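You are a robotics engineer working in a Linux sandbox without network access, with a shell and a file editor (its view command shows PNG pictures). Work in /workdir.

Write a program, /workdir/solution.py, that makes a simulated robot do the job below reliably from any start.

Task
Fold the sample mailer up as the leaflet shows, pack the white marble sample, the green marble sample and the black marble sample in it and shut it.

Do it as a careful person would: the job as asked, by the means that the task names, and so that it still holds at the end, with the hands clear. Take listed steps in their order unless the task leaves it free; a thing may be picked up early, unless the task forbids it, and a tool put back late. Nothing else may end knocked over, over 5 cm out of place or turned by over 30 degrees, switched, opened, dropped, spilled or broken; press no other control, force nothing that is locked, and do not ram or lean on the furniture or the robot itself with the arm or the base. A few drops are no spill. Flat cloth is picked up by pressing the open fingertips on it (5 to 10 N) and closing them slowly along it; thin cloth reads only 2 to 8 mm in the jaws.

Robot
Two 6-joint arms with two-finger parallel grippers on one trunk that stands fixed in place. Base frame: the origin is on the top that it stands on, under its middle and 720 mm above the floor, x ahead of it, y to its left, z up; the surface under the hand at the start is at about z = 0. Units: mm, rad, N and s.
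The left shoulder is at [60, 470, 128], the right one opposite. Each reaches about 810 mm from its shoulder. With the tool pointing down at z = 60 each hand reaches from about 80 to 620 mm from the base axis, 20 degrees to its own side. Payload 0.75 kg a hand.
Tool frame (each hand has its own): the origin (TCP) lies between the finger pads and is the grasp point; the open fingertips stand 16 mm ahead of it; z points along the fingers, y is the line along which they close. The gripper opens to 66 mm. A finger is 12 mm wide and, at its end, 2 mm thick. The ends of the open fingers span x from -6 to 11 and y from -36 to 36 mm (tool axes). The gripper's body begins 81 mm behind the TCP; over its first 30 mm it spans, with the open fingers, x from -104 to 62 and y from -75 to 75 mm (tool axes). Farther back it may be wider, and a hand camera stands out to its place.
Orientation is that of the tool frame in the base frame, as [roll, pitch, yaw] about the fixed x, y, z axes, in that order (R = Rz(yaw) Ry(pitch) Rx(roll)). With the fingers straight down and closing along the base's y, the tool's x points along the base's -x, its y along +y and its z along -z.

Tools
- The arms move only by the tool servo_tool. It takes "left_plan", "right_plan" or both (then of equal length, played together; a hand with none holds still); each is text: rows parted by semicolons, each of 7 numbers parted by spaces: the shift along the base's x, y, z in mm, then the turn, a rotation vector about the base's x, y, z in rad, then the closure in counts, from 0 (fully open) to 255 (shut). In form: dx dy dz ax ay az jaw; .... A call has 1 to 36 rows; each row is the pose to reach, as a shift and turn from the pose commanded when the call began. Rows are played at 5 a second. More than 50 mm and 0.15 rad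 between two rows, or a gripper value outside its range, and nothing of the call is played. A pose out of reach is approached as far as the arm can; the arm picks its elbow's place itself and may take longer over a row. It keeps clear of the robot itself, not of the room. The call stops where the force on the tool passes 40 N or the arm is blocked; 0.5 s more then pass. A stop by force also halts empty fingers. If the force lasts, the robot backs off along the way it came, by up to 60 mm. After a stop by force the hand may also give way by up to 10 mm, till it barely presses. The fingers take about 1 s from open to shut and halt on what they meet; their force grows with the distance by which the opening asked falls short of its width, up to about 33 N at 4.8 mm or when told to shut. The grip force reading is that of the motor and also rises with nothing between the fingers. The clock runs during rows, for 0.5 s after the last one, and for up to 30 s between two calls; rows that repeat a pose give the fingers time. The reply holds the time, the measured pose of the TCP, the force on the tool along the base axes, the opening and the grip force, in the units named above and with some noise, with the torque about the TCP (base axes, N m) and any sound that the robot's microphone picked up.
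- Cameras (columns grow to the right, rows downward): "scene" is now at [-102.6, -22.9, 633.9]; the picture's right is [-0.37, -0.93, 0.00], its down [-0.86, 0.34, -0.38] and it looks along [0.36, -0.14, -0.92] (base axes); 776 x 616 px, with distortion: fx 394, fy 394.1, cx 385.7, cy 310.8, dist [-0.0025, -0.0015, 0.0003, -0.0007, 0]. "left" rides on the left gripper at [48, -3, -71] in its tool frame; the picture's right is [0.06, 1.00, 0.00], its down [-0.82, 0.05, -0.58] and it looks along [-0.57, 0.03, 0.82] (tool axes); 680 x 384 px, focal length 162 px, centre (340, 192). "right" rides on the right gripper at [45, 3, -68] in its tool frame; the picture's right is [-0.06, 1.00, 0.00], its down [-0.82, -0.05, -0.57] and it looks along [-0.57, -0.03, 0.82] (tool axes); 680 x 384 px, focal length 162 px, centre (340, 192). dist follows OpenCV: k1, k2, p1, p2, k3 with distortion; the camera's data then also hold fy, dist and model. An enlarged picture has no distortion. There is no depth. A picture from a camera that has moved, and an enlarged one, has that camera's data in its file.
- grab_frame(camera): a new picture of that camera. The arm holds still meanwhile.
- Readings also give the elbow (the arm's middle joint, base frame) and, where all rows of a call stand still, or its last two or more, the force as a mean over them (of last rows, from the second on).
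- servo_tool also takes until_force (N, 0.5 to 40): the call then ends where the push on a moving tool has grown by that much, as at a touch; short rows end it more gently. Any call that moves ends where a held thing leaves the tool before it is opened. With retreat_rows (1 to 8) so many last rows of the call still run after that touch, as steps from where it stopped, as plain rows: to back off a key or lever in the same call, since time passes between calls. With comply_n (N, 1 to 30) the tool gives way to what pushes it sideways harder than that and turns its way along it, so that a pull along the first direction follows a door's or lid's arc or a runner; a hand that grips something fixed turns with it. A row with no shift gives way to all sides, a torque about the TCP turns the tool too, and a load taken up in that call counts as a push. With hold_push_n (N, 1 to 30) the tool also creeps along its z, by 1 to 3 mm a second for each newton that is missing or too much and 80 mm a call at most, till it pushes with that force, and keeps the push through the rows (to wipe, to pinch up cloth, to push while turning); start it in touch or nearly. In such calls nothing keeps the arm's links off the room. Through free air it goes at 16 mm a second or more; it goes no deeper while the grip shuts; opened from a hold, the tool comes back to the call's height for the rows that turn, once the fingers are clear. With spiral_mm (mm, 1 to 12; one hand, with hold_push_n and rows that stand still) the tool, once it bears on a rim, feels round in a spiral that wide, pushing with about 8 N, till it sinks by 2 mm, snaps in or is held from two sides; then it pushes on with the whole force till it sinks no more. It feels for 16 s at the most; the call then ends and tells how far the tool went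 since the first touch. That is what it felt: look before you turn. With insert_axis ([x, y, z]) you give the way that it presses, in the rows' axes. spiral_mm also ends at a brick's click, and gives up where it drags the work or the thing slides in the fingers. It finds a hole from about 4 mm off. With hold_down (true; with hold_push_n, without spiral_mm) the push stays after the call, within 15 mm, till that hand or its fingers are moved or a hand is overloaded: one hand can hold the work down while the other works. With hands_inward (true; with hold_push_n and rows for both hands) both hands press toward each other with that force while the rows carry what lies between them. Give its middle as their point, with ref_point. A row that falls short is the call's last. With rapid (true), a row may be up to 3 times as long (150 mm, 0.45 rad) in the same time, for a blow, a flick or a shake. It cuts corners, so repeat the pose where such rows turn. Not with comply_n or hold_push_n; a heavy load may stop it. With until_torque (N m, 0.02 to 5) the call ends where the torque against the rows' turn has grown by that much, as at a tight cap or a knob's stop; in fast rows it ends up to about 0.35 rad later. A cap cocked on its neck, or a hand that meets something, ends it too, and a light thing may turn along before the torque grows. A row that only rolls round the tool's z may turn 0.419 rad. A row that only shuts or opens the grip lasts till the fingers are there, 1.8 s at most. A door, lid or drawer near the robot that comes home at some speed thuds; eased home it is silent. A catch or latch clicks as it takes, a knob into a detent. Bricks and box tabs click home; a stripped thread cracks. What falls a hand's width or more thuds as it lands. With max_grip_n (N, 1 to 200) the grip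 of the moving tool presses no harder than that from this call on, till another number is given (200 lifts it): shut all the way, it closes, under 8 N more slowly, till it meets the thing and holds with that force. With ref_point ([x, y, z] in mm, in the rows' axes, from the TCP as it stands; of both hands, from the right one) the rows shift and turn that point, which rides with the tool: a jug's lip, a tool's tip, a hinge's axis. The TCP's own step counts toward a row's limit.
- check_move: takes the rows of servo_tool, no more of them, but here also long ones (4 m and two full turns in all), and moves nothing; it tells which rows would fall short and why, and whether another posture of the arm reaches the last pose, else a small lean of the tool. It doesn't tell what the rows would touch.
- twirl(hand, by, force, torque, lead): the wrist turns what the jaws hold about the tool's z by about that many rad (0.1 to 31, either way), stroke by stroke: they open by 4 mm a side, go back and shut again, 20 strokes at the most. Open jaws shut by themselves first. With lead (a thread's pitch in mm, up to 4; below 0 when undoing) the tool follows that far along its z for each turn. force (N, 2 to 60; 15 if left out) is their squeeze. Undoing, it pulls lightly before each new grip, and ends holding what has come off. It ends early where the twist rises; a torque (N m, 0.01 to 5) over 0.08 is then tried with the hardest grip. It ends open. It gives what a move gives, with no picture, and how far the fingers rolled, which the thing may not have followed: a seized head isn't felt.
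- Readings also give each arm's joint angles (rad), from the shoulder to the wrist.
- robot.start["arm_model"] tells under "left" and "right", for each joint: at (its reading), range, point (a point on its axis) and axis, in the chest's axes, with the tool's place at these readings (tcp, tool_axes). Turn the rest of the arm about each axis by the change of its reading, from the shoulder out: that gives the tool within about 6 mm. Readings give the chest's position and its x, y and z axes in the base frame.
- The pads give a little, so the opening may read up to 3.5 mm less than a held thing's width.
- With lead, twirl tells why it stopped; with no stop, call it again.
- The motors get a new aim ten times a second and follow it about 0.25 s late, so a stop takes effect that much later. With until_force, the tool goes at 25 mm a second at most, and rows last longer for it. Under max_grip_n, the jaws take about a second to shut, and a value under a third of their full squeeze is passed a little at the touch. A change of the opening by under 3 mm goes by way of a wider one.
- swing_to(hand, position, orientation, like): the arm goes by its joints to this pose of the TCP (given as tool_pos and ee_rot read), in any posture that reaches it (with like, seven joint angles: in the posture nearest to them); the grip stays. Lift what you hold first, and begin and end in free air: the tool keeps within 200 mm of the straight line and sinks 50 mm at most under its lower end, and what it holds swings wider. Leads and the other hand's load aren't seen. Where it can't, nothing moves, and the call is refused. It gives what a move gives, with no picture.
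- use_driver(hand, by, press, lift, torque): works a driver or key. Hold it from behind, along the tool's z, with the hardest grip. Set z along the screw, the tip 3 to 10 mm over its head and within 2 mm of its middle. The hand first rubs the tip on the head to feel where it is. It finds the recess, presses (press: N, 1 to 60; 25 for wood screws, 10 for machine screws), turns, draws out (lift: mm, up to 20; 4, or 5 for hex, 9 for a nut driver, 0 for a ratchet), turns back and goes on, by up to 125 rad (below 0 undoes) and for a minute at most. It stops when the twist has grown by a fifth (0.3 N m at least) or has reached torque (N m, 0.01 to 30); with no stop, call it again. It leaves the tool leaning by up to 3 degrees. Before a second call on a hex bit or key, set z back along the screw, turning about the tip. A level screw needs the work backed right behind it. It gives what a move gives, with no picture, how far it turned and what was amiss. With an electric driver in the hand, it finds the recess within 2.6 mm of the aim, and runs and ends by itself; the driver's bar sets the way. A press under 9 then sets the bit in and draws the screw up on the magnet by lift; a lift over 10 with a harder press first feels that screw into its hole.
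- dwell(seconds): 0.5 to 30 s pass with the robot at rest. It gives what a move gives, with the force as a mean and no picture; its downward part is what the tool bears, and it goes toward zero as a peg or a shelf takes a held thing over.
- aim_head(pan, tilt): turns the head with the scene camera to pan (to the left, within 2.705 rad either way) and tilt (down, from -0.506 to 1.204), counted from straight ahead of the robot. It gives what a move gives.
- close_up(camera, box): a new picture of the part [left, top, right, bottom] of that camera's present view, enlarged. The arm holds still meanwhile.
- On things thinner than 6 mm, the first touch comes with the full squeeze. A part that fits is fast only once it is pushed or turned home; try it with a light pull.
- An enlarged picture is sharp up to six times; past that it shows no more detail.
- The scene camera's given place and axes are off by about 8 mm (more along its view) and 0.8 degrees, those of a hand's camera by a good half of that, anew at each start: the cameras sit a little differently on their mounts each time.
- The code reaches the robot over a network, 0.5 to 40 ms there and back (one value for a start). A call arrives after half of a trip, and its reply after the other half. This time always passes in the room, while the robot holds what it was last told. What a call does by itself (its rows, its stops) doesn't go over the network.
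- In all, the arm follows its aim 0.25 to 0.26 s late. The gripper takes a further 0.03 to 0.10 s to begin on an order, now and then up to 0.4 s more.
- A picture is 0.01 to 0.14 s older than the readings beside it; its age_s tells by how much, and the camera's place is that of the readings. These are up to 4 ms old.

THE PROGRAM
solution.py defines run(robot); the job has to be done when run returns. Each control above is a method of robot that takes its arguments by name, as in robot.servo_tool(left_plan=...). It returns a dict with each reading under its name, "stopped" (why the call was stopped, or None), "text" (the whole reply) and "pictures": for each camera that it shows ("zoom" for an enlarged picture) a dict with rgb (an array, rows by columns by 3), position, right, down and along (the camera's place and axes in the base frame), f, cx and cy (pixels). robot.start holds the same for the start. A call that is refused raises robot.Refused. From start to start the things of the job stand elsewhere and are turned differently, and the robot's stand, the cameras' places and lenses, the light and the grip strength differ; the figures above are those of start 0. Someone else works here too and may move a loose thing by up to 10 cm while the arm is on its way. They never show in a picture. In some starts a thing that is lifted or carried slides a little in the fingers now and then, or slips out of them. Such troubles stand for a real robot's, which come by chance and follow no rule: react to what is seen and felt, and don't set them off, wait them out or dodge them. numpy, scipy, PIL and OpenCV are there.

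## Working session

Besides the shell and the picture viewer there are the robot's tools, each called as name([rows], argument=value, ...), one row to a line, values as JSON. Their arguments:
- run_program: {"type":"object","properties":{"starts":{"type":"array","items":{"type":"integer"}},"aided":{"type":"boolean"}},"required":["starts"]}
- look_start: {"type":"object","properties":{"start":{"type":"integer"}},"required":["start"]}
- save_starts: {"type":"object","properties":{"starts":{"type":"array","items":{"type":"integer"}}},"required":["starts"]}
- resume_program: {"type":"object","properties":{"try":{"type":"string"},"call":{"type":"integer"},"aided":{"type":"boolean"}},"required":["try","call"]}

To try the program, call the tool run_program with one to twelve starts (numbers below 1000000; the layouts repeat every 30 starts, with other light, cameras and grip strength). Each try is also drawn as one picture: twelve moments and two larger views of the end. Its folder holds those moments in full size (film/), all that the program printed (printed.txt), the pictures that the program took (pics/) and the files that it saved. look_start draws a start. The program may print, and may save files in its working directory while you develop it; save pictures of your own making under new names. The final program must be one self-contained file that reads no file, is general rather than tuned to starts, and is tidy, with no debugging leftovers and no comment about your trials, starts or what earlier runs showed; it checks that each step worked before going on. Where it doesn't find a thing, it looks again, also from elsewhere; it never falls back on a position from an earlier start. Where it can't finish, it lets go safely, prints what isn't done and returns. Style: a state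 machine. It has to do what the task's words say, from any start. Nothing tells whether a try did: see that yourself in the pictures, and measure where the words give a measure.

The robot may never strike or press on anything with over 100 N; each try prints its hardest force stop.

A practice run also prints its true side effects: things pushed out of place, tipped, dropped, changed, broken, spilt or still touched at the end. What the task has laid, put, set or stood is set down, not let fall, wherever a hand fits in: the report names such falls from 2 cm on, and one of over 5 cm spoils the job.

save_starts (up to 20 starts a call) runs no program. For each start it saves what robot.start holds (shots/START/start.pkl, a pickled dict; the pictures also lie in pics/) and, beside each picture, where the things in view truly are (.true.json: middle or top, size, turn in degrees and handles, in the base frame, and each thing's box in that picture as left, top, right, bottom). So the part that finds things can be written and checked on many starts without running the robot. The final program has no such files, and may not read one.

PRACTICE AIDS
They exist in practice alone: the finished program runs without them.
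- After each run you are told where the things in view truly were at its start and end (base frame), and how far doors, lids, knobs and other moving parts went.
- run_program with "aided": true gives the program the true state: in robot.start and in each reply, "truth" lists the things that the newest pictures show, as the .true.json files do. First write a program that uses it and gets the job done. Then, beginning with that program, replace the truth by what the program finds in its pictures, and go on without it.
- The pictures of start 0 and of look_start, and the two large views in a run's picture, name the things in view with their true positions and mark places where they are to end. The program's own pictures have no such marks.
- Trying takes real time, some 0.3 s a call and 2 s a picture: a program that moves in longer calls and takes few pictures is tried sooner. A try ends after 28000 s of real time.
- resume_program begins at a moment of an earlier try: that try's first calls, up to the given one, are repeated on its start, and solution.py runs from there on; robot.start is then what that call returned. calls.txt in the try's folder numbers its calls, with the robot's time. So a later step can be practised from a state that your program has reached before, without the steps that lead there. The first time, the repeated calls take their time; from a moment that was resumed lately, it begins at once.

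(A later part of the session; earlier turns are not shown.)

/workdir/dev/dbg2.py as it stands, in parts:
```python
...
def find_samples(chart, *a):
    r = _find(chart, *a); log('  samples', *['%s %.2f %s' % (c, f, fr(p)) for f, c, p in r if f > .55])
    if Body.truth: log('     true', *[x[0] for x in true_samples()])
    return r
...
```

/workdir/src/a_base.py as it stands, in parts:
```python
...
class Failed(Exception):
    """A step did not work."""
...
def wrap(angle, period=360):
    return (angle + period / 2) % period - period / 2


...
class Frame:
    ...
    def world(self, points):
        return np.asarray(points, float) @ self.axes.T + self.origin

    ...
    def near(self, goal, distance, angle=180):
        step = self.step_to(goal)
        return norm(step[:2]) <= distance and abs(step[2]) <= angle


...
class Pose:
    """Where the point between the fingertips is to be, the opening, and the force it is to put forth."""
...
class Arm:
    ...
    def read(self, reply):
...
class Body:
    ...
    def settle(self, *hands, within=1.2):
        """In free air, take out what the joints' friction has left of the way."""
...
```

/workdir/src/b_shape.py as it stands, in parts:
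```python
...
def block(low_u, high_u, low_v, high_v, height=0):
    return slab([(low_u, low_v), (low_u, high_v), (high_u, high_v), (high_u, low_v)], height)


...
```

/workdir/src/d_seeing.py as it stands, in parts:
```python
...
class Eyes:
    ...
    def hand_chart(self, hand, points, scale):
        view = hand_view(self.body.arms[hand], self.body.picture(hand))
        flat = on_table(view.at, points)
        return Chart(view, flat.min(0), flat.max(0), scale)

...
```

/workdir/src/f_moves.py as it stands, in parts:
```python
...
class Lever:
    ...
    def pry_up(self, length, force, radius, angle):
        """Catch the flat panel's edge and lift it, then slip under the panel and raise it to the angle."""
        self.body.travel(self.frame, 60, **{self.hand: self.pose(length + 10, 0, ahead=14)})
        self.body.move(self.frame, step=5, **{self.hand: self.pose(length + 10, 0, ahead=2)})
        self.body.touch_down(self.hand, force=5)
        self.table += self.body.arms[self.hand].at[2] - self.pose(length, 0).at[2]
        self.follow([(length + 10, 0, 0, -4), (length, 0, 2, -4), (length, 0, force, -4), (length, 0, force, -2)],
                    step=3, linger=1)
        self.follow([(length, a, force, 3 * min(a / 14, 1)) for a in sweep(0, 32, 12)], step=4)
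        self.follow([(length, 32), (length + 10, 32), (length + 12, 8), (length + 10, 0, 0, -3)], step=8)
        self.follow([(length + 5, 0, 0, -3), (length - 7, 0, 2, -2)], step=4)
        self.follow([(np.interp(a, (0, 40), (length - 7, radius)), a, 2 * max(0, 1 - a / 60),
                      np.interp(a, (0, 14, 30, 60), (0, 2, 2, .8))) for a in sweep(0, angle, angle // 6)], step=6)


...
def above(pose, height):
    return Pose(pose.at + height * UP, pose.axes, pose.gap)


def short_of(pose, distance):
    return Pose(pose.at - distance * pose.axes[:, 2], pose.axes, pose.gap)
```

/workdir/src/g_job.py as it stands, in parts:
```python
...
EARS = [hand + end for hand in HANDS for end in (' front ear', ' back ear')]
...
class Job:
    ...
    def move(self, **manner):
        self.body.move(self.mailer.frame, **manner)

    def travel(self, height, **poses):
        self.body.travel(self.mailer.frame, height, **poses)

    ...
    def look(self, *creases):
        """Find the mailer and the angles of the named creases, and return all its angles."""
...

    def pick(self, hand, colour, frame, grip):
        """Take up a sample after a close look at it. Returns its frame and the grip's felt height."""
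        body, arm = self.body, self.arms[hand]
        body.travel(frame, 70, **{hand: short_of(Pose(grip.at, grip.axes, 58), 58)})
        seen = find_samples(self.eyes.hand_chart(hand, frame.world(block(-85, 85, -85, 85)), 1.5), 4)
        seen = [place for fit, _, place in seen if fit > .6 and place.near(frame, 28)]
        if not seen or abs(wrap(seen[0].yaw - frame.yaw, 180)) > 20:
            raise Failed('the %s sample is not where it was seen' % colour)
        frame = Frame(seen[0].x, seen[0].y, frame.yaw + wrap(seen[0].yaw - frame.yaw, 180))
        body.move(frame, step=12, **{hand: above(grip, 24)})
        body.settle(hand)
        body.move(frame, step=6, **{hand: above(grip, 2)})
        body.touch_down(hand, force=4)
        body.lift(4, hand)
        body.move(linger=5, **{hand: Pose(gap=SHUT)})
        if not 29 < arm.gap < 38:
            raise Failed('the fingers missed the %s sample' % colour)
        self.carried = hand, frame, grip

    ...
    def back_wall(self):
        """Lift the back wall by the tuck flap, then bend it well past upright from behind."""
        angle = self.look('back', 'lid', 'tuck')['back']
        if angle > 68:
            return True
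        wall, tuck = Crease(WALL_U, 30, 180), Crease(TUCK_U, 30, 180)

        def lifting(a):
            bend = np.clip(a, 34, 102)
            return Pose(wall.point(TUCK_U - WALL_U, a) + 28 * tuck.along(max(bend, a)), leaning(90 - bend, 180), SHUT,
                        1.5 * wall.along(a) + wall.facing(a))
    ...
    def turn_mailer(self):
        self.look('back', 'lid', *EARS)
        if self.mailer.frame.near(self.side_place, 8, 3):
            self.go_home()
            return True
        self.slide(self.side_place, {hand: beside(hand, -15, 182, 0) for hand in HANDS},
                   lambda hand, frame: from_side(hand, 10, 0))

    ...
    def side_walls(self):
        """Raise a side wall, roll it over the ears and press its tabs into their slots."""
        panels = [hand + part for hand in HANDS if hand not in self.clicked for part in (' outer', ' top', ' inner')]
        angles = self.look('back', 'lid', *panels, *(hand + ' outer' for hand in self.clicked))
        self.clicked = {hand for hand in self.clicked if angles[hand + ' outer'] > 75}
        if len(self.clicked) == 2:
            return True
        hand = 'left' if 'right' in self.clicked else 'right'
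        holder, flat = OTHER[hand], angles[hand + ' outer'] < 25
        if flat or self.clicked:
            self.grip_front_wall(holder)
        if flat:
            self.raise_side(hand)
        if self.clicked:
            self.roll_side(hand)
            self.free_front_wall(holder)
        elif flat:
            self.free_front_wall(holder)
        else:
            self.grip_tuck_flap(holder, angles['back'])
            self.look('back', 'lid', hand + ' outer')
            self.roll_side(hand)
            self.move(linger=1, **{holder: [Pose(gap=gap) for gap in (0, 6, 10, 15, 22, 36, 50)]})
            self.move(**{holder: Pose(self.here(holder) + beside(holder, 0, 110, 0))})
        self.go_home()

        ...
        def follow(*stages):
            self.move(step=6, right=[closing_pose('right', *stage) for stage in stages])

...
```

```bash
cd /workdir; grep -n "def pry\|def lever\|def front\|def flap" -A26 dev/x_fold.py | head -120; grep -n "#190\b" -A3 runs/050_start29/calls.txt | head; sed -n 188,192p runs/050_start29/calls.txt | cut -c1-600
```

```text
46:    def pry(s,L,N,T,upto=32):
47-        s.go([(L+10,0,0,-4),(L,0,2,-4),(L,0,N,-4),(L,0,N,-2)],step=3,linger=1); s.tell('edge')
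48-        s.go([(L,t,N,T*min(t/14,1)) for t in np.linspace(0,upto,1+int(upto/2.5))[1:]],step=4); s.tell('pried')
49-        s.go([(L,upto),(L+10,upto),(L+12,8),(L+10,0,0,-3)],step=8)
50-    def scoop(s,L,r,upto,T=2):
51-        s.go([(L+5,0,0,-3),(L-7,0,2,-2)],step=4); s.tell('under')
52-        s.go([(np.interp(t,(0,40),(L-7,r)),t,2*max(0,1-t/60),T*min(t/14,1)*np.interp(t,(30,60),(1,.4))) for t in np.linspace(0,upto,1+int(upto/6))[1:]],step=6); s.tell('raised')
53-def unhold(j,h,up=25):
54-    b=j.body; a=b.arms[h]; b.move(**{h:[Pose(a.goal.at),Pose(a.goal.at+[0,0,6]),Pose(a.goal.at+[0,0,10]-up*vec(*a.axes[:2,2],0)/max(norm(a.axes[:2,2]),.2))]})
55-def note(*a): log(*a)
56-def expect(j,**k):
57-    if not hasattr(j,'mailer'): j.mailer=Mailer(j.box)
58-    j.mailer=Mailer(j.box,j.mailer.angles).bent({ABBR[n]:v for n,v in k.items()})
59-def home(j,*hs,over=120): j.body.travel(height=over,**{h:HOME[h] for h in hs})
60-def sideways(h,L,T=0): return side_axes(h,L,-90,0)@rot_y(-T)
61-def carry(j,goal,v=182):
62-    b=j.body
63-    for it in range(3):
64-        B=j.box; d=vec(goal.x-B.x,goal.y-B.y,wrap(goal.yaw-B.yaw))
65-        if norm(d[:2])<8 and abs(d[2])<3: break
66-        b.travel(B,90,**{h:Pose((-15,SIDE[h]*v,14),sideways(h,10),SHUT) for h in HANDS}); b.touch_down(*HANDS)
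67-        n=1+int((norm(d[:2])+abs(d[2])*3)/35)
68-        for i in range(1,n+1):
69-            F=B.moved(d*i/n); P={}; j.box=F; expect(j)
70-            for h in HANDS:
71-                a=b.arms[h]; way=vec(*(F.world((-15,SIDE[h]*v,0))-a.goal.at)[:2],0); push=9*(SLIDING_FRICTION*way/max(norm(way),3)-UP)
72-                P[h]=[Pose(vec(*a.goal.at[:2],a.at[2])+k*way,B.moved(d*(i-1+k)/n).axes@sideways(h,10),push=push) for k in (.2,1)]
--
97:def flap(j,h,tilt=6):
98-    b=j.body; s=SIDE[h]; o=OTHER[h]; U=-30
99-    c=Crease((U,s*WALL_V),-90*s); w=Worker(j,h,c,sideways(h,56),brace=0); L=EDGE_V-WALL_V
100-    b.travel(j.box,60,**{h:w.pose(L+14,4)})
101-    P,R=j.box.local(b.arms[o].goal.at),j.box.axes.T@b.arms[o].goal.axes; piv=vec(0,-s*WALL_V,0); T=rot_x(s*tilt)
102-    b.move(j.box,turn_step=2,linger=1,**{o:Pose(piv+T@(P-piv),T@R)}); show(b,o,'tilt',j.box); snap(j,'tilted',130,(0,s*120,30))
103-    w.go([(L-13,4)],step=8); w.tell('under')
104-    b.move(j.box,turn_step=3,**{o:Pose(P,R)}); press(j,o); snap(j,'down',130,(0,s*120,30))
105-    w.go([(L-15,t,0,1) for t in np.linspace(4,88,12)[1:]],step=10); w.tell('raised'); expect(j,**{h[0]+'ow':80}); b.call('dwell',seconds=3); d=snap(j,'',130,(0,s*90,30)); assert d.get(h[0]+'ow',90)>50
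106-    w.go([(L-16,t) for t in (70,55,40)]+[(L+20,30)],step=14); expect(j,**{h[0]+'ow':38}); snap(j,'',130,(0,s*90,30)); mark(j,h+'up')
107-def roll(j,h):
108-    b=j.body; s=SIDE[h]; U=-15; o=OTHER[h]
109-    def B(v,z,L,gap,x=(0,0)):
110-        return Pose((U,s*(v+gap/2*cos(L)),z-gap/2*sin(L)),side_axes(h,L,-90,180),gap,push=(0,s*x[0],x[1]))
111-    arc=lambda t,r:(WALL_V+r*cos(t)+3*sin(t),1.5+r*sin(t)-3*cos(t))
112-    b.travel(j.box,70,**{h:B(235,70,20,0)})
113-    b.move(j.box,step=14,**{h:[B(*arc(15,140),20,0),B(*arc(18,120),20,0)]+[B(*arc(t,r),22,g) for t,r,g in ((35,115,0),(50,110,20),(65,106,45),(80,106,66),(90,106,66))]}); expect(j,**{h[0]+'ow':90}); snap(j,'upright',110,(0,s*70,50))
114-    def R(psi):
115-        v0=np.interp(psi,(0,90),(WALL_V,WALL_V-7)); r=np.interp(psi,(0,90,180),(47,41,44)); off=np.interp(psi,(0,90,180),(3,1.5,1.5))
116-        v,z=v0-r*sin(psi)+off*cos(psi),59.5+r*cos(psi)+off*sin(psi); L=np.interp(psi,(90,150,180),(22,8,2))
117-        return B(v,z,L,min(66,(np.interp(psi,(120,170),(94,90))-v)/cos(L)),(-2*cos(psi)*(psi<90),-2*sin(psi)*(psi<130)))
118-    for a0,a1 in ((0,25),(25,65),(65,100),(100,135),(135,165)):
119-        b.move(j.box,step=8,**{h:[R(p) for p in np.linspace(a0,a1,5)[1:]]}); expect(j,**{h[0]+'wt':min(a1,90),h[0]+'iw':max(a1-90,0)}); show(b,h,a1,j.box); snap(j,'roll',110,(0,s*70,50))
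120-    b.move(j.box,step=4,**{h:R(180)}); b.move(linger=2,**{h:Pose(gap=0)}); show(b,h,'pinch',j.box); snap(j,'pinched',110,(0,s*70,50))
121-    b.move(linger=2,**{h:Pose(gap=46)}); P=j.box.local(b.arms[h].goal.at); b.move(j.box,**{h:[Pose(P+[0,0,70]),Pose(P+[0,s*120,70])]}); snap(j,'free',110,(0,s*70,50))
122-def hold_base(j,o):
123-    R=side_axes(o,16,-90,180); j.body.travel(j.box,85,**{o:Pose((-13,SIDE[o]*190,85),R,SHUT)}); hold(j,o,(-13,SIDE[o]*25),R,force=14,over=85)
188 288.6 s servo_tool
189 291.5 s servo_tool
190 293.2 s servo_tool
191 294.4 s servo_tool
192 295.3 s servo_tool
```

```bash
cd /workdir; dev/T 050 226 299 170
```

```text
#226 t365 look:1210<back_wall:1397 close_up
#227 t371 hold_down:1227<back_wall:1412 | r [160 5 15] e[-2.3 2.3 -1.5] F[0 0 0] g0.0
#228 t372 hold_down:1227<back_wall:1412 | r [160 5 15] e[-0.4 -0.1 -1.6] F[-3 -2 1] g0.0
#229 t373 hold_down:1227<back_wall:1412 | r [160 5 15] e[0.2 -0.2 1.5] F[6 2 -0] g0.0
#230 t373 hold_down:1227<back_wall:1412 | r [160 5 15] e[-1 -1.1 -2] F[-5 -2 1] g0.0
#231 t374 hold_down:1228<back_wall:1412 | r [160 5 6] e[-1 -0.2 -0.1] F[0 -0 1] g0.0
#232 t375 hold_down:1229<back_wall:1412 | r [160 5 4.9] e[-1 -0.6 -2.9] F[-3 -1 10] g0.0
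#233 t376 hold_down:1229<back_wall:1412 | r [160 5 1] e[-1 -0.6 0.9] F[-3 -3 13] g0.0
#234 t377 hold_down:1230<back_wall:1412 | r [160 5 1.9] e[-1 -0.6 -0.2] F[-1 -1 22] g0.0
#235 t381 back_wall:1414 | l [266.8 30 42.9] e[0.3 4.1 0.2] F[-0 2 2] g66.0
#236 t381 back_wall:1414 | l [266.8 30 42.9] e[0.2 -2.9 1.3] F[-2 4 1] g66.0
#237 t382 back_wall:1414 | l [266.8 30 42.9] e[-0.3 -1.4 2.1] F[3 -3 -1] g66.0
#238 t383 back_wall:1414 | l [266.8 30 42.9] e[0.3 -0.7 -1] F[1 -2 -2] g66.0
#239 t384 back_wall:1414 | l [266.8 30 30.9] e[-0.2 -2.6 2.2] F[1 2 5] g65.8
#240 t385 back_wall:1414 | l [266.8 30 32] e[-0.1 -2.5 1] F[1 -4 3] g65.4
#241 t387 back_wall:1414 | l [256.8 30 33] e[0.2 -1.6 0.2] F[16 -1 1] g65.9 | r [160 5 1.9] e[-0.9 -0.6 -0.2] F[-11 -1 20] g0.0
#242 t390 back_wall:1414 | l [249.1 30 60.1] e[1.4 -1.5 -1.3] F[14 -3 1] g65.9 | r [160 5 1.9] e[-0.9 -0.6 -0.2] F[-7 0 20] g0.0
#243 t393 back_wall:1414 | l [266.8 30 33] e[1 -0.9 -0.2] F[0 1 6] g65.6 | r [160 5 1.9] e[-0.9 -0.6 -0.2] F[-0 -0 20] g0.0
#244 t395 back_wall:1414 | l [249.8 30 33] e[0.9 -1.6 -0.1] F[3 -3 -1] g66.1 | r [160 5 1.9] e[-0.9 -0.6 -0.1] F[-3 -1 18] g0.0
#245 t396 back_wall:1414 | l [233.5 30 49] e[6.1 -2.5 -0.3] F[5 -4 -4] g66.1 | r [160 5 1.9] e[-0.9 -0.6 -0.1] F[-4 -2 19] g0.0
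#246 t398 back_wall:1416 | l [248.9 30 18.8] e[5.3 -2.2 4.6] F[-1 6 7] g1.8 | r [160 5 1.9] e[-0.9 -0.6 -0.2] F[-5 -2 20] g0.0
#247 t400 release:1234<back_wall:1418 | r [160 5 7.9] e[0.4 -1.5 3.1] F[3 2 -1] g0.0
#248 t400 release:1235<back_wall:1418 | r [152.5 -8 33.9] e[0.1 -1 1.6] F[5 2 -1] g0.0
#249 t403 hold_down:1227<back_wall:1419 | r [-12 -138 15] e[-2.1 -2.7 -1.4] F[0 0 2] g0.0
#250 t404 hold_down:1227<back_wall:1419 | r [-12 -138 15] e[-1.4 -2.1 -2] F[-3 -1 -0] g0.0
#251 t404 hold_down:1227<back_wall:1419 | r [-12 -138 15] e[-0.2 -0.2 -0.4] F[-2 -0 1] g0.0
#252 t406 hold_down:1228<back_wall:1419 | r [-12 -138 6] e[-1.6 -1 -0.9] F[1 -0 2] g0.0
#253 t406 hold_down:1229<back_wall:1419 | r [-12 -138 4.1] e[-2.1 -1.7 -1.6] F[-3 -1 10] g0.0
#254 t407 hold_down:1229<back_wall:1419 | r [-12 -138 1.5] e[-2.1 -1.7 0.9] F[-5 -3 13] g0.0
#255 t408 hold_down:1230<back_wall:1419 | r [-12 -138 2.4] e[-2.1 -1.7 -0.2] F[-2 -2 20] g0.0
#256 t414 back_wall:1421 | l [35.3 30 195.9] e[-0.2 -2.1 9.4] F[3 6 4] g1.8
#257 t416 back_wall:1421 | l [-10.3 30 185.3] e[-4 -1.2 7.6] F[2 5 3] g1.8
#259 t425 back_wall:1423 | l [154.4 30 170.9] e[5.8 -3.4 8.1] F[2 2 5] g1.7
#260 t426 back_wall:1424 | l [154.4 30 170.9] e[2 -3.5 0.7] F[-0 -0 1] g39.6
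#261 t427 back_wall:1425 | l [176.9 30 209.9] e[0.3 -3.2 -1] F[-0 3 -2] g39.6
#262 t428 back_wall:1426 | l [235 30 170] e[1.3 -3.3 1.3] F[-2 3 -1] g0.0
#263 t430 back_wall:1429 | l [110 30 45] e[0.8 -3 0.2] F[1 -3 -1] g0.0
#264 t434 back_wall:1430 | l [18.6 30 27.6] e[5.5 -5 3.9] F[7 1 15] g0.0
#266 t444 back_wall:1432 | l [150 30 50] e[0.7 -3.5 0.6] F[-1 2 1] g0.0
#267 t446 release:1234<back_wall:1434 | r [-12 -138 8.4] e[-0.6 -0.9 -1] F[0 -0 -1] g0.0
#268 t446 release:1235<back_wall:1434 | r [-12 -156.5 32] e[-0.9 -1.5 -2.7] F[-0 1 -1] g0.0
#269 t449 back_wall:1435 | l [170 200 100] e[1.5 -5.5 2] F[2 -1 -0] g0.0
#270 t452 back_wall:1436 | l [268.3 288.9 200] e[1.2 -4.2 1] F[0 -0 0] g0.0 | r [-176.7 -401.6 230] e[-2 -0.2 -0.1] F[-0 -0 -2] g0.0
#271 t452 look:1210<back_wall:1397 close_up
#272 t452 look:1210<turn_mailer:1439 close_up
#273 t458 slide:1240<turn_mailer:1443 | l [-15 182 18] e[0.8 -5.2 1.2] F[0 -2 1] g0.0 | r [-15 -182 18] e[-2.6 1.7 -0.1] F[0 0 1] g0.0
#274 t458 slide:1240<turn_mailer:1443 | l [-15 182 18] e[0.1 0.3 -1.2] F[-1 -2 -1] g0.0 | r [-15 -182 18] e[-2.2 -0.6 -2.2] F[-3 -1 -0] g0.0
#275 t459 slide:1240<turn_mailer:1443 | l [-15 182 18] e[-0.2 0.5 0.1] F[-1 -2 0] g0.0 | r [-15 -182 18] e[0.4 -1.6 -0.2] F[-4 -1 0] g0.0
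#276 t460 slide:1240<turn_mailer:1443 | r [-15 -182 18] e[1.1 0.1 0.4] F[3 1 -0] g0.0
#277 t461 slide:1241<turn_mailer:1443 | l [-15 182 17.1] e[5.4 7.5 -7.2] F[0 -1 1] g0.0 | r [-15 -182 17.4] e[-7.6 -3 -10.9] F[-0 -0 1] g0.0
#278 t462 slide:1241<turn_mailer:1443 | l [-15 182 8.9] e[3.2 5 -4.8] F[0 -0 0] g0.0 | r [-15 -182 5.5] e[-5 -2.5 -4] F[-6 -2 13] g0.0
#279 t462 slide:1241<turn_mailer:1443 | l [-15 182 3.1] e[1.7 4.6 -0.1] F[1 2 19] g0.0 | r [-15 -182 0.6] e[-4.8 -2.4 0.9] F[-9 -4 21] g0.0
#280 t463 slide:1241<turn_mailer:1443 | l [-15 182 2] e[1.7 4.6 1] F[3 8 20] g0.0 | r [-15 -182 0.5] e[-4.5 -2.3 1] F[-10 -4 23] g0.0
#281 t464 slide:1245<turn_mailer:1443 | l [-15 182 3] e[-1.1 5 0.5] F[-6 -0 12] g0.0 | r [-15 -182 1.5] e[-1.3 -2.9 0.3] F[7 1 12] g0.0
#282 t466 slide:1245<turn_mailer:1443 | l [-15 182 3.5] e[-0.9 3.4 0] F[-5 -0 10] g0.0 | r [-15 -182 1.7] e[-1.5 -4.1 0] F[7 1 12] g0.0
#283 t467 slide:1245<turn_mailer:1443 | l [-15 182 3.5] e[-4.9 1.9 0.1] F[-7 4 16] g0.0 | r [-15 -182 1.8] e[-0.2 -5.1 0.3] F[7 -0 14] g0.0
#284 t468 slide:1245<turn_mailer:1443 | l [-15 182 3.6] e[-3.5 2.5 0.4] F[-8 3 16] g0.0 | r [-15 -182 2.1] e[0.9 -4.5 -0.2] F[7 -2 13] g0.0
#285 t469 slide:1245<turn_mailer:1443 | l [-15 182 4] e[-3 2.5 0] F[-9 3 16] g0.0 | r [-15 -182 1.9] e[1.7 -3.7 0.1] F[6 -2 16] g0.0
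#286 t471 slide:1247<turn_mailer:1443 | l [-15 182 24] e[-0.3 0.5 -0.9] F[0 -0 -2] g0.0 | r [-15 -182 21.9] e[-0.3 -2.1 -1.8] F[0 -0 -2] g0.0
#287 t471 look:1210<turn_mailer:1439 close_up
#288 t474 slide:1240<turn_mailer:1443 | l [-15 182 18] e[-1.7 0.8 -0.4] F[-1 -1 1] g0.0 | r [-15 -182 18] e[-0.2 -0.2 -0.1] F[0 1 1] g0.0
#289 t475 slide:1240<turn_mailer:1443 | l [-15 182 18] e[-1.5 0.1 -0.7] F[-2 1 1] g0.0
#290 t476 slide:1240<turn_mailer:1443 | l [-15 182 18] e[-1.3 0.6 -0.5] F[-1 1 0] g0.0 | r [-15 -182 18] e[0.2 -0.5 -1.3] F[2 1 -0] g0.0
#291 t477 slide:1240<turn_mailer:1443 | l [-15 182 18] e[1.8 -0.1 1.4] F[1 0 -3] g0.0 | r [-15 -182 18] e[-1.3 0.2 -0.8] F[1 1 -1] g0.0
#292 t478 slide:1241<turn_mailer:1443 | l [-15 182 18.4] e[-3 8 -7.3] F[-0 0 1] g0.0 | r [-15 -182 16.2] e[-1.4 -3.4 -5.8] F[0 0 0] g0.0
#293 t478 slide:1241<turn_mailer:1443 | l [-15 182 10.2] e[-1.3 5.7 -5.3] F[-0 0 2] g0.0 | r [-15 -182 9.4] e[-4.2 -6.4 -7.5] F[-1 0 7] g0.0
#294 t479 slide:1241<turn_mailer:1443 | l [-15 182 3.9] e[-1.1 5 0.2] F[-2 6 21] g0.0 | r [-15 -182 0.9] e[-4.1 -6.3 0.8] F[-7 -15 27] g0.0
#295 t480 slide:1241<turn_mailer:1443 | l [-15 182 3.1] e[-1.1 5 1] F[-2 11 22] g0.0 | r [-15 -182 0.7] e[-4.1 -6.3 1] F[-9 -15 31] g0.0
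#296 t481 slide:1245<turn_mailer:1443 | l [-15 182 4.1] e[-4.1 3 0.3] F[-10 6 18] g0.0 | r [-15 -182 1.7] e[3.3 -5.2 0.4] F[7 -3 15] g0.0
#297 t483 slide:1247<turn_mailer:1443 | l [-15 182 24.1] e[-0.9 0.7 -1.3] F[0 -0 -2] g0.0 | r [-15 -182 21.7] e[-0.5 0 -1] F[1 -1 -1] g0.0
#298 t483 look:1210<turn_mailer:1439 close_up
#299 t487 turn_mailer:1441 | l [32.6 397.1 200] e[-1 0.5 0.9] F[0 -1 -2] g0.0 | r [43.1 -424.3 230] e[-0.6 -0.5 -3.2] F[-2 -0 -1] g0.0
```

```bash
cd /workdir; python3 - <<'E'
p='src/f_moves.py'; s=open(p).read()
s=s.replace("""        self.follow([(length, 32), (length + 10, 32), (length + 12, 8), (length + 10, 0, 0, -3)], step=8)
        self.follow([(length + 5, 0, 0, -3), (length - 7, 0, 2, -2)], step=4)
""","""        self.follow([(length, 32), (length + 10, 32), (length + 12, 8), (length + 10, 1, 0, -1)], step=8)
        self.follow([(length + 5, 1, 0, -1), (length - 7, 2)], step=4)
""")
open(p,'w').write(s)
p='src/g_job.py'; s=open(p).read()
old=s[s.index("    def pick(self"):s.index("        body.move(frame, step=6, **{hand: above(grip, 2)})")]
new='''    def look_closely(self, hand, frame, within):
        """Where the hand's camera finds the sample that should lie at the frame."""
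        for fit, _, seen in find_samples(self.eyes.hand_chart(hand, frame.world(block(-85, 85, -85, 85)), 1.5), 4):
            seen.yaw = frame.yaw + wrap(seen.yaw - frame.yaw, 180)
            if fit > .55 and seen.near(frame, within, 15):
                return seen
        raise Failed('a sample is not where it was seen')

    def pick(self, hand, colour, frame, grip):
        """Take up a sample, looking at it twice on the way down."""
        body, arm = self.body, self.arms[hand]
        body.travel(frame, 70, **{hand: short_of(Pose(grip.at, grip.axes, 58), 58)})
        frame = self.look_closely(hand, frame, 28)
        body.move(frame, step=12, **{hand: above(grip, 24)})
        body.settle(hand)
        self.look_closely(hand, frame, 7)
'''
s=s.replace(old,new)
s=s.replace("self.look('back', 'lid', *EARS)","self.look('back', *EARS)").replace("self.look('back', 'lid', *panels","self.look('back', *panels").replace("self.look('back', 'lid', hand + ' outer')","self.look('back', hand + ' outer')")
s=s.replace("angle = self.look('back', 'lid', 'tuck')['back']","angle = self.look('back', 'tuck')['back']")
open(p,'w').write(s)
E
./mk dbg2.py
```

```text
(no output)
```

run_program(starts=[30,32,35,47], aided=true)

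```text
start 30: the program ran to its end; ended at 440 s after 278 calls; force stops 10, the hardest at 60 N; side effects: none; picture: runs/051_start30/film.png
truly, at the start (base frame, mm): sample mailer middle [109.0, -279.0, 2.0], turned -107.0 degrees; marble sample middle [293.0, 80.0, 8.0], turned 5.0 degrees; sample mailer inside top [113.0, -280.0, 3.0], turned -107.0 degrees; marble sample middle [183.0, 76.0, 8.0], turned 133.0 degrees; marble sample middle [283.0, -63.0, 8.0], turned -33.0 degrees; tumbler barrel middle [415.0, 425.0, 50.0], turned -90.0 degrees; sample mailer tuck flap middle [348.0, -352.0, 2.0], turned to -0.0 degrees (shut 90.0, open 0.0); sample mailer lid middle [271.0, -329.0, 2.0], turned to -0.0 degrees (shut 90.0, open 0.0); sample mailer right lid wing middle [243.0, -423.0, 2.0], turned to 0.0 degrees (shut 90.0, open 0.0); thumb nut middle [395.0, 315.0, 8.0], turned 90.0 degrees; barrel lid middle [295.0, 315.0, 13.0], turned -90.0 degrees; sample mailer left lid wing middle [301.0, -235.0, 2.0], turned to 0.0 degrees (shut 90.0, open 0.0); bearing block middle [240.0, 585.0, 14.0], turned -93.0 degrees; sample mailer back wall middle [191.0, -304.0, 2.0], turned to -0.0 degrees (shut 90.0, open 0.0); tumbler frame middle [365.0, 663.0, 48.0], turned -90.0 degrees; sample mailer right back ear middle [157.0, -408.0, 2.0], turned to 0.0 degrees (shut 90.0, open 0.0)
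truly, at the end (base frame, mm): sample mailer middle [109.0, -279.0, 2.0], turned -107.0 degrees; marble sample middle [3.0, 277.0, 8.0], turned 88.0 degrees; sample mailer inside top [113.0, -280.0, 3.0], turned -107.0 degrees; marble sample middle [63.0, 281.0, 8.0], turned 87.0 degrees; marble sample middle [283.0, -63.0, 8.0], turned -33.0 degrees; barrel lid middle [295.0, 315.0, 13.0], turned -90.0 degrees; sample mailer right lid wing middle [243.0, -423.0, 2.0], turned to 0.0 degrees (shut 90.0, open 0.0); tumbler barrel middle [415.0, 425.0, 50.0], turned -90.0 degrees; sample mailer lid middle [271.0, -329.0, 2.0], turned to -0.0 degrees (shut 90.0, open 0.0); sample mailer tuck flap middle [348.0, -352.0, 2.0], turned to -0.0 degrees (shut 90.0, open 0.0); sample mailer right back ear middle [157.0, -408.0, 2.0], turned to 0.0 degrees (shut 90.0, open 0.0); bearing block middle [240.0, 585.0, 14.0], turned -93.0 degrees; thumb nut middle [395.0, 315.0, 8.0], turned 90.0 degrees; sample mailer back wall middle [191.0, -304.0, 2.0], turned to -0.0 degrees (shut 90.0, open 0.0); sample mailer left lid wing middle [301.0, -235.0, 2.0], turned to 0.0 degrees (shut 90.0, open 0.0); bearing block middle [240.0, 645.0, 14.0], turned -80.0 degrees
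truly, parts that move: sample mailer tuck flap turns from 90 (shut) to 0 (open) degrees: -0 at the start, -0 to -0 on the way, -0 at the end; sample mailer lid turns from 90 (shut) to 0 (open) degrees: -0 at the start, -0 to -0 on the way, -0 at the end; sample mailer right lid wing turns from 90 (shut) to 0 (open) degrees: 0 at the start, 0 to 0 on the way, 0 at the end; sample mailer left lid wing turns from 90 (shut) to 0 (open) degrees: 0 at the start, 0 to 0 on the way, 0 at the end; sample mailer back wall turns from 90 (shut) to 0 (open) degrees: -0 at the start, -0 to -0 on the way, -0 at the end; sample mailer right back ear turns from 90 (shut) to 0 (open) degrees: 0 at the start, 0 to 0 on the way, 0 at the end; sample mailer left inner wall turns from 90 (shut) to 0 (open) degrees: 0 at the start, 0 to 0 on the way, 0 at the end; sample mailer left wall top turns from 90 (shut) to 0 (open) degrees: 0 at the start, 0 to 0 on the way, 0 at the end
Not done: making room for the mailer; sliding the blank between the arms; calibrating the arms; raising the front wall; raising the back wall; turning the mailer square; folding the ears in; rolling and locking the side walls; packing the samples; bending the tuck flap; shutting the lid (a hand was stopped: stopped in row 21 (left hand): the force on the tool passed its limit at 59 N (the readings are from after the stop); the commanded pose is now the measured one).

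start 32: the program ran to its end; ended at 364 s after 223 calls; force stops 0; side effects: none; picture: runs/051_start32/film.png
truly, at the start (base frame, mm): sample mailer middle [72.0, -255.0, 2.0], turned -96.0 degrees; marble sample middle [472.0, 5.0, 8.0], turned -123.0 degrees; sample mailer inside top [76.0, -256.0, 3.0], turned -96.0 degrees; marble sample middle [234.0, 56.0, 8.0], turned 136.0 degrees; marble sample middle [126.0, 25.0, 8.0], turned -139.0 degrees; sample mailer right lid wing middle [231.0, -371.0, 2.0], turned to 0.0 degrees (shut 90.0, open 0.0); sample mailer tuck flap middle [321.0, -282.0, 2.0], turned to -0.0 degrees (shut 90.0, open 0.0); sample mailer lid middle [241.0, -273.0, 2.0], turned to -0.0 degrees (shut 90.0, open 0.0); sample mailer left lid wing middle [252.0, -176.0, 2.0], turned to 0.0 degrees (shut 90.0, open 0.0); sample mailer right back ear middle [144.0, -373.0, 2.0], turned to 0.0 degrees (shut 90.0, open 0.0); sample mailer left back ear middle [168.0, -155.0, 2.0], turned to 0.0 degrees (shut 90.0, open 0.0); sample mailer back wall middle [158.0, -264.0, 2.0], turned to -0.0 degrees (shut 90.0, open 0.0); leaflet middle [519.0, -279.0, 133.0], turned -100.0 degrees; sample mailer left inner wall middle [92.0, -74.0, 2.0], turned to 0.0 degrees (shut 90.0, open 0.0); sample mailer left wall top middle [88.0, -106.0, 2.0], turned to 0.0 degrees (shut 90.0, open 0.0); sample mailer left outer wall middle [85.0, -138.0, 2.0], turned to -0.0 degrees (shut 90.0, open 0.0)
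truly, at the end (base frame, mm): sample mailer middle [72.0, -255.0, 2.0], turned -96.0 degrees; marble sample middle [472.0, 5.0, 8.0], turned -123.0 degrees; sample mailer inside top [76.0, -256.0, 3.0], turned -96.0 degrees; marble sample middle [14.0, 268.0, 8.0], turned 86.0 degrees; marble sample middle [72.0, 277.0, 8.0], turned -93.0 degrees; barrel lid middle [295.0, 315.0, 13.0], turned -90.0 degrees; sample mailer right lid wing middle [231.0, -371.0, 2.0], turned to 0.0 degrees (shut 90.0, open 0.0); tumbler barrel middle [415.0, 425.0, 50.0], turned -90.0 degrees; bearing block middle [240.0, 585.0, 14.0], turned -93.0 degrees; thumb nut middle [395.0, 315.0, 8.0], turned 90.0 degrees; sample mailer tuck flap middle [321.0, -282.0, 2.0], turned to -0.0 degrees (shut 90.0, open 0.0); sample mailer right back ear middle [144.0, -373.0, 2.0], turned to 0.0 degrees (shut 90.0, open 0.0); sample mailer lid middle [241.0, -273.0, 2.0], turned to -0.0 degrees (shut 90.0, open 0.0); sample mailer back wall middle [158.0, -264.0, 2.0], turned to -0.0 degrees (shut 90.0, open 0.0); bearing block middle [240.0, 645.0, 14.0], turned -80.0 degrees; leaflet middle [519.0, -279.0, 133.0], turned -100.0 degrees
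truly, parts that move: sample mailer right lid wing turns from 90 (shut) to 0 (open) degrees: 0 at the start, 0 to 0 on the way, 0 at the end; sample mailer tuck flap turns from 90 (shut) to 0 (open) degrees: -0 at the start, -0 to -0 on the way, -0 at the end; sample mailer lid turns from 90 (shut) to 0 (open) degrees: -0 at the start, -0 to -0 on the way, -0 at the end; sample mailer left lid wing turns from 90 (shut) to 0 (open) degrees: 0 at the start, 0 to 0 on the way, 0 at the end; sample mailer right back ear turns from 90 (shut) to 0 (open) degrees: 0 at the start, 0 to 0 on the way, 0 at the end; sample mailer left back ear turns from 90 (shut) to 0 (open) degrees: 0 at the start, 0 to 0 on the way, 0 at the end; sample mailer back wall turns from 90 (shut) to 0 (open) degrees: -0 at the start, -0 to -0 on the way, -0 at the end; sample mailer left inner wall turns from 90 (shut) to 0 (open) degrees: 0 at the start, 0 to 0 on the way, 0 at the end
Not done: making room for the mailer; sliding the blank between the arms; calibrating the arms; raising the front wall; raising the back wall; turning the mailer square; folding the ears in; rolling and locking the side walls; packing the samples; bending the tuck flap; shutting the lid (a sample is not where it was seen).

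start 35: the program ran to its end; ended at 339 s after 207 calls; force stops 0; side effects: none; picture: runs/051_start35/film.png
truly, at the start (base frame, mm): sample mailer middle [175.0, -325.0, 2.0], turned -102.0 degrees; marble sample middle [102.0, 48.0, 8.0], turned -111.0 degrees; sample mailer inside top [179.0, -325.0, 3.0], turned -102.0 degrees; marble sample middle [265.0, -75.0, 8.0], turned -72.0 degrees; marble sample middle [292.0, 95.0, 8.0], turned -152.0 degrees; tumbler barrel middle [415.0, 425.0, 50.0], turned -90.0 degrees; thumb nut middle [395.0, 315.0, 8.0], turned 90.0 degrees; barrel lid middle [295.0, 315.0, 13.0], turned -90.0 degrees; tumbler frame middle [365.0, 663.0, 48.0], turned -90.0 degrees; leaflet middle [629.0, 640.0, 133.0], turned -90.0 degrees; sample mailer back wall middle [259.0, -343.0, 2.0], turned to -0.0 degrees (shut 90.0, open 0.0); sample mailer left back ear middle [281.0, -235.0, 2.0], turned to 0.0 degrees (shut 90.0, open 0.0); sample mailer lid middle [341.0, -361.0, 2.0], turned to -0.0 degrees (shut 90.0, open 0.0); sample mailer left lid wing middle [362.0, -265.0, 2.0], turned to 0.0 degrees (shut 90.0, open 0.0); sample mailer left outer wall middle [200.0, -210.0, 2.0], turned to -0.0 degrees (shut 90.0, open 0.0); sample mailer right back ear middle [234.0, -450.0, 2.0], turned to 0.0 degrees (shut 90.0, open 0.0)
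truly, at the end (base frame, mm): sample mailer middle [175.0, -325.0, 2.0], turned -102.0 degrees; marble sample middle [102.0, 48.0, 8.0], turned -111.0 degrees; sample mailer inside top [179.0, -325.0, 3.0], turned -102.0 degrees; marble sample middle [265.0, -75.0, 8.0], turned -72.0 degrees; marble sample middle [8.0, 263.0, 8.0], turned -97.0 degrees; barrel lid middle [295.0, 315.0, 13.0], turned -90.0 degrees; sample mailer right lid wing middle [321.0, -457.0, 2.0], turned to 0.0 degrees (shut 90.0, open 0.0); sample mailer right back ear middle [234.0, -450.0, 2.0], turned to 0.0 degrees (shut 90.0, open 0.0); sample mailer back wall middle [259.0, -343.0, 2.0], turned to -0.0 degrees (shut 90.0, open 0.0); sample mailer lid middle [341.0, -361.0, 2.0], turned to -0.0 degrees (shut 90.0, open 0.0); tumbler barrel middle [415.0, 425.0, 50.0], turned -90.0 degrees; sample mailer right outer wall middle [150.0, -439.0, 2.0], turned to -0.0 degrees (shut 90.0, open 0.0); bearing block middle [240.0, 585.0, 14.0], turned -93.0 degrees; sample mailer tuck flap middle [419.0, -378.0, 2.0], turned to -0.0 degrees (shut 90.0, open 0.0); thumb nut middle [395.0, 315.0, 8.0], turned 90.0 degrees; sample mailer right wall top middle [143.0, -471.0, 2.0], turned to 0.0 degrees (shut 90.0, open 0.0)
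truly, parts that move: sample mailer back wall turns from 90 (shut) to 0 (open) degrees: -0 at the start, -0 to -0 on the way, -0 at the end; sample mailer left back ear turns from 90 (shut) to 0 (open) degrees: 0 at the start, 0 to 0 on the way, 0 at the end; sample mailer lid turns from 90 (shut) to 0 (open) degrees: -0 at the start, -0 to -0 on the way, -0 at the end; sample mailer left lid wing turns from 90 (shut) to 0 (open) degrees: 0 at the start, 0 to 0 on the way, 0 at the end; sample mailer left outer wall turns from 90 (shut) to 0 (open) degrees: -0 at the start, -0 to -0 on the way, -0 at the end; sample mailer right back ear turns from 90 (shut) to 0 (open) degrees: 0 at the start, 0 to 0 on the way, 0 at the end; sample mailer left wall top turns from 90 (shut) to 0 (open) degrees: 0 at the start, 0 to 0 on the way, 0 at the end; sample mailer right lid wing turns from 90 (shut) to 0 (open) degrees: 0 at the start, 0 to 0 on the way, 0 at the end
Not done: making room for the mailer; sliding the blank between the arms; calibrating the arms; raising the front wall; raising the back wall; turning the mailer square; folding the ears in; rolling and locking the side walls; packing the samples; bending the tuck flap; shutting the lid (a sample is not where it was seen).

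start 47: the program ran to its end; ended at 1013 s after 539 calls; force stops 7, the hardest at 47 N; side effects: none; picture: runs/051_start47/film.png
truly, at the start (base frame, mm): sample mailer middle [61.0, -285.0, 2.0], turned -73.0 degrees; marble sample middle [266.0, -11.0, 8.0], turned -158.0 degrees; sample mailer inside top [65.0, -284.0, 3.0], turned -73.0 degrees; marble sample middle [419.0, 94.0, 8.0], turned -171.0 degrees; marble sample middle [157.0, 151.0, 8.0], turned 11.0 degrees; tumbler barrel middle [415.0, 425.0, 50.0], turned -90.0 degrees; thumb nut middle [395.0, 315.0, 8.0], turned 90.0 degrees; sample mailer right lid wing middle [253.0, -328.0, 2.0], turned to 0.0 degrees (shut 90.0, open 0.0); barrel lid middle [295.0, 315.0, 13.0], turned -90.0 degrees; sample mailer right back ear middle [174.0, -365.0, 2.0], turned to 0.0 degrees (shut 90.0, open 0.0); bearing block middle [240.0, 585.0, 14.0], turned -93.0 degrees; tumbler frame middle [365.0, 663.0, 48.0], turned -90.0 degrees; sample mailer right inner wall middle [115.0, -458.0, 2.0], turned to 0.0 degrees (shut 90.0, open 0.0); leaflet middle [629.0, 640.0, 133.0], turned -90.0 degrees; bearing block middle [240.0, 645.0, 14.0], turned -80.0 degrees; leaflet middle [521.0, -255.0, 133.0], turned -69.0 degrees
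truly, at the end (base frame, mm): sample mailer middle [198.0, 25.0, 2.0], turned -86.0 degrees; marble sample middle [111.0, 259.0, 8.0], turned -84.0 degrees; sample mailer inside top [202.0, 26.0, 3.0], turned -86.0 degrees; marble sample middle [52.0, 260.0, 8.0], turned -83.0 degrees; marble sample middle [-7.0, 263.0, 8.0], turned 96.0 degrees; barrel lid middle [292.0, 318.0, 13.0], turned -91.0 degrees; tumbler barrel middle [415.0, 425.0, 50.0], turned -90.0 degrees; bearing block middle [240.0, 585.0, 14.0], turned -93.0 degrees; thumb nut middle [395.0, 315.0, 8.0], turned 90.0 degrees; sample mailer left inner wall middle [187.0, 207.0, 2.0], turned to -0.2 degrees (shut 90.0, open 0.0); sample mailer left lid wing middle [261.0, 128.0, 115.0], turned to 0.1 degrees (shut 90.0, open 0.0); bearing block middle [240.0, 645.0, 14.0], turned -80.0 degrees; sample mailer left wall top middle [189.0, 175.0, 2.0], turned to -0.0 degrees (shut 90.0, open 0.0); leaflet middle [531.0, -253.0, 133.0], turned -72.0 degrees; sample mailer left back ear middle [229.0, 121.0, 32.0], turned to 69.3 degrees (shut 90.0, open 0.0); sample mailer left outer wall middle [191.0, 143.0, 2.0], turned to 0.1 degrees (shut 90.0, open 0.0)
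truly, parts that move: sample mailer right lid wing turns from 90 (shut) to 0 (open) degrees: 0 at the start, 0 to 0.4 on the way, 0.2 at the end; sample mailer right back ear turns from 90 (shut) to 0 (open) degrees: 0 at the start, -21 to 131.6 on the way, 81 at the end; sample mailer right inner wall turns from 90 (shut) to 0 (open) degrees: 0 at the start, 0 to 113.6 on the way, 67.4 at the end; sample mailer right outer wall turns from 90 (shut) to 0 (open) degrees: -0 at the start, -0.1 to 90.1 on the way, 51.1 at the end; sample mailer lid turns from 90 (shut) to 0 (open) degrees: -0 at the start, -0 to 9.4 on the way, 1.3 at the end; sample mailer tuck flap turns from 90 (shut) to 0 (open) degrees: -0 at the start, -10.9 to 33.9 on the way, 0.3 at the end; sample mailer back wall turns from 90 (shut) to 0 (open) degrees: -0 at the start, -0 to 145.5 on the way, 82.9 at the end; sample mailer right wall top turns from 90 (shut) to 0 (open) degrees: 0 at the start, -0.2 to 73.9 on the way, 39.9 at the end
Not done: rolling and locking the side walls; packing the samples; bending the tuck flap; shutting the lid (a hand was stopped: stopped in row 24 (right hand): the force on the tool passed its limit at 40 N (the readings are from after the stop); the commanded pose is now the measured one).
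```

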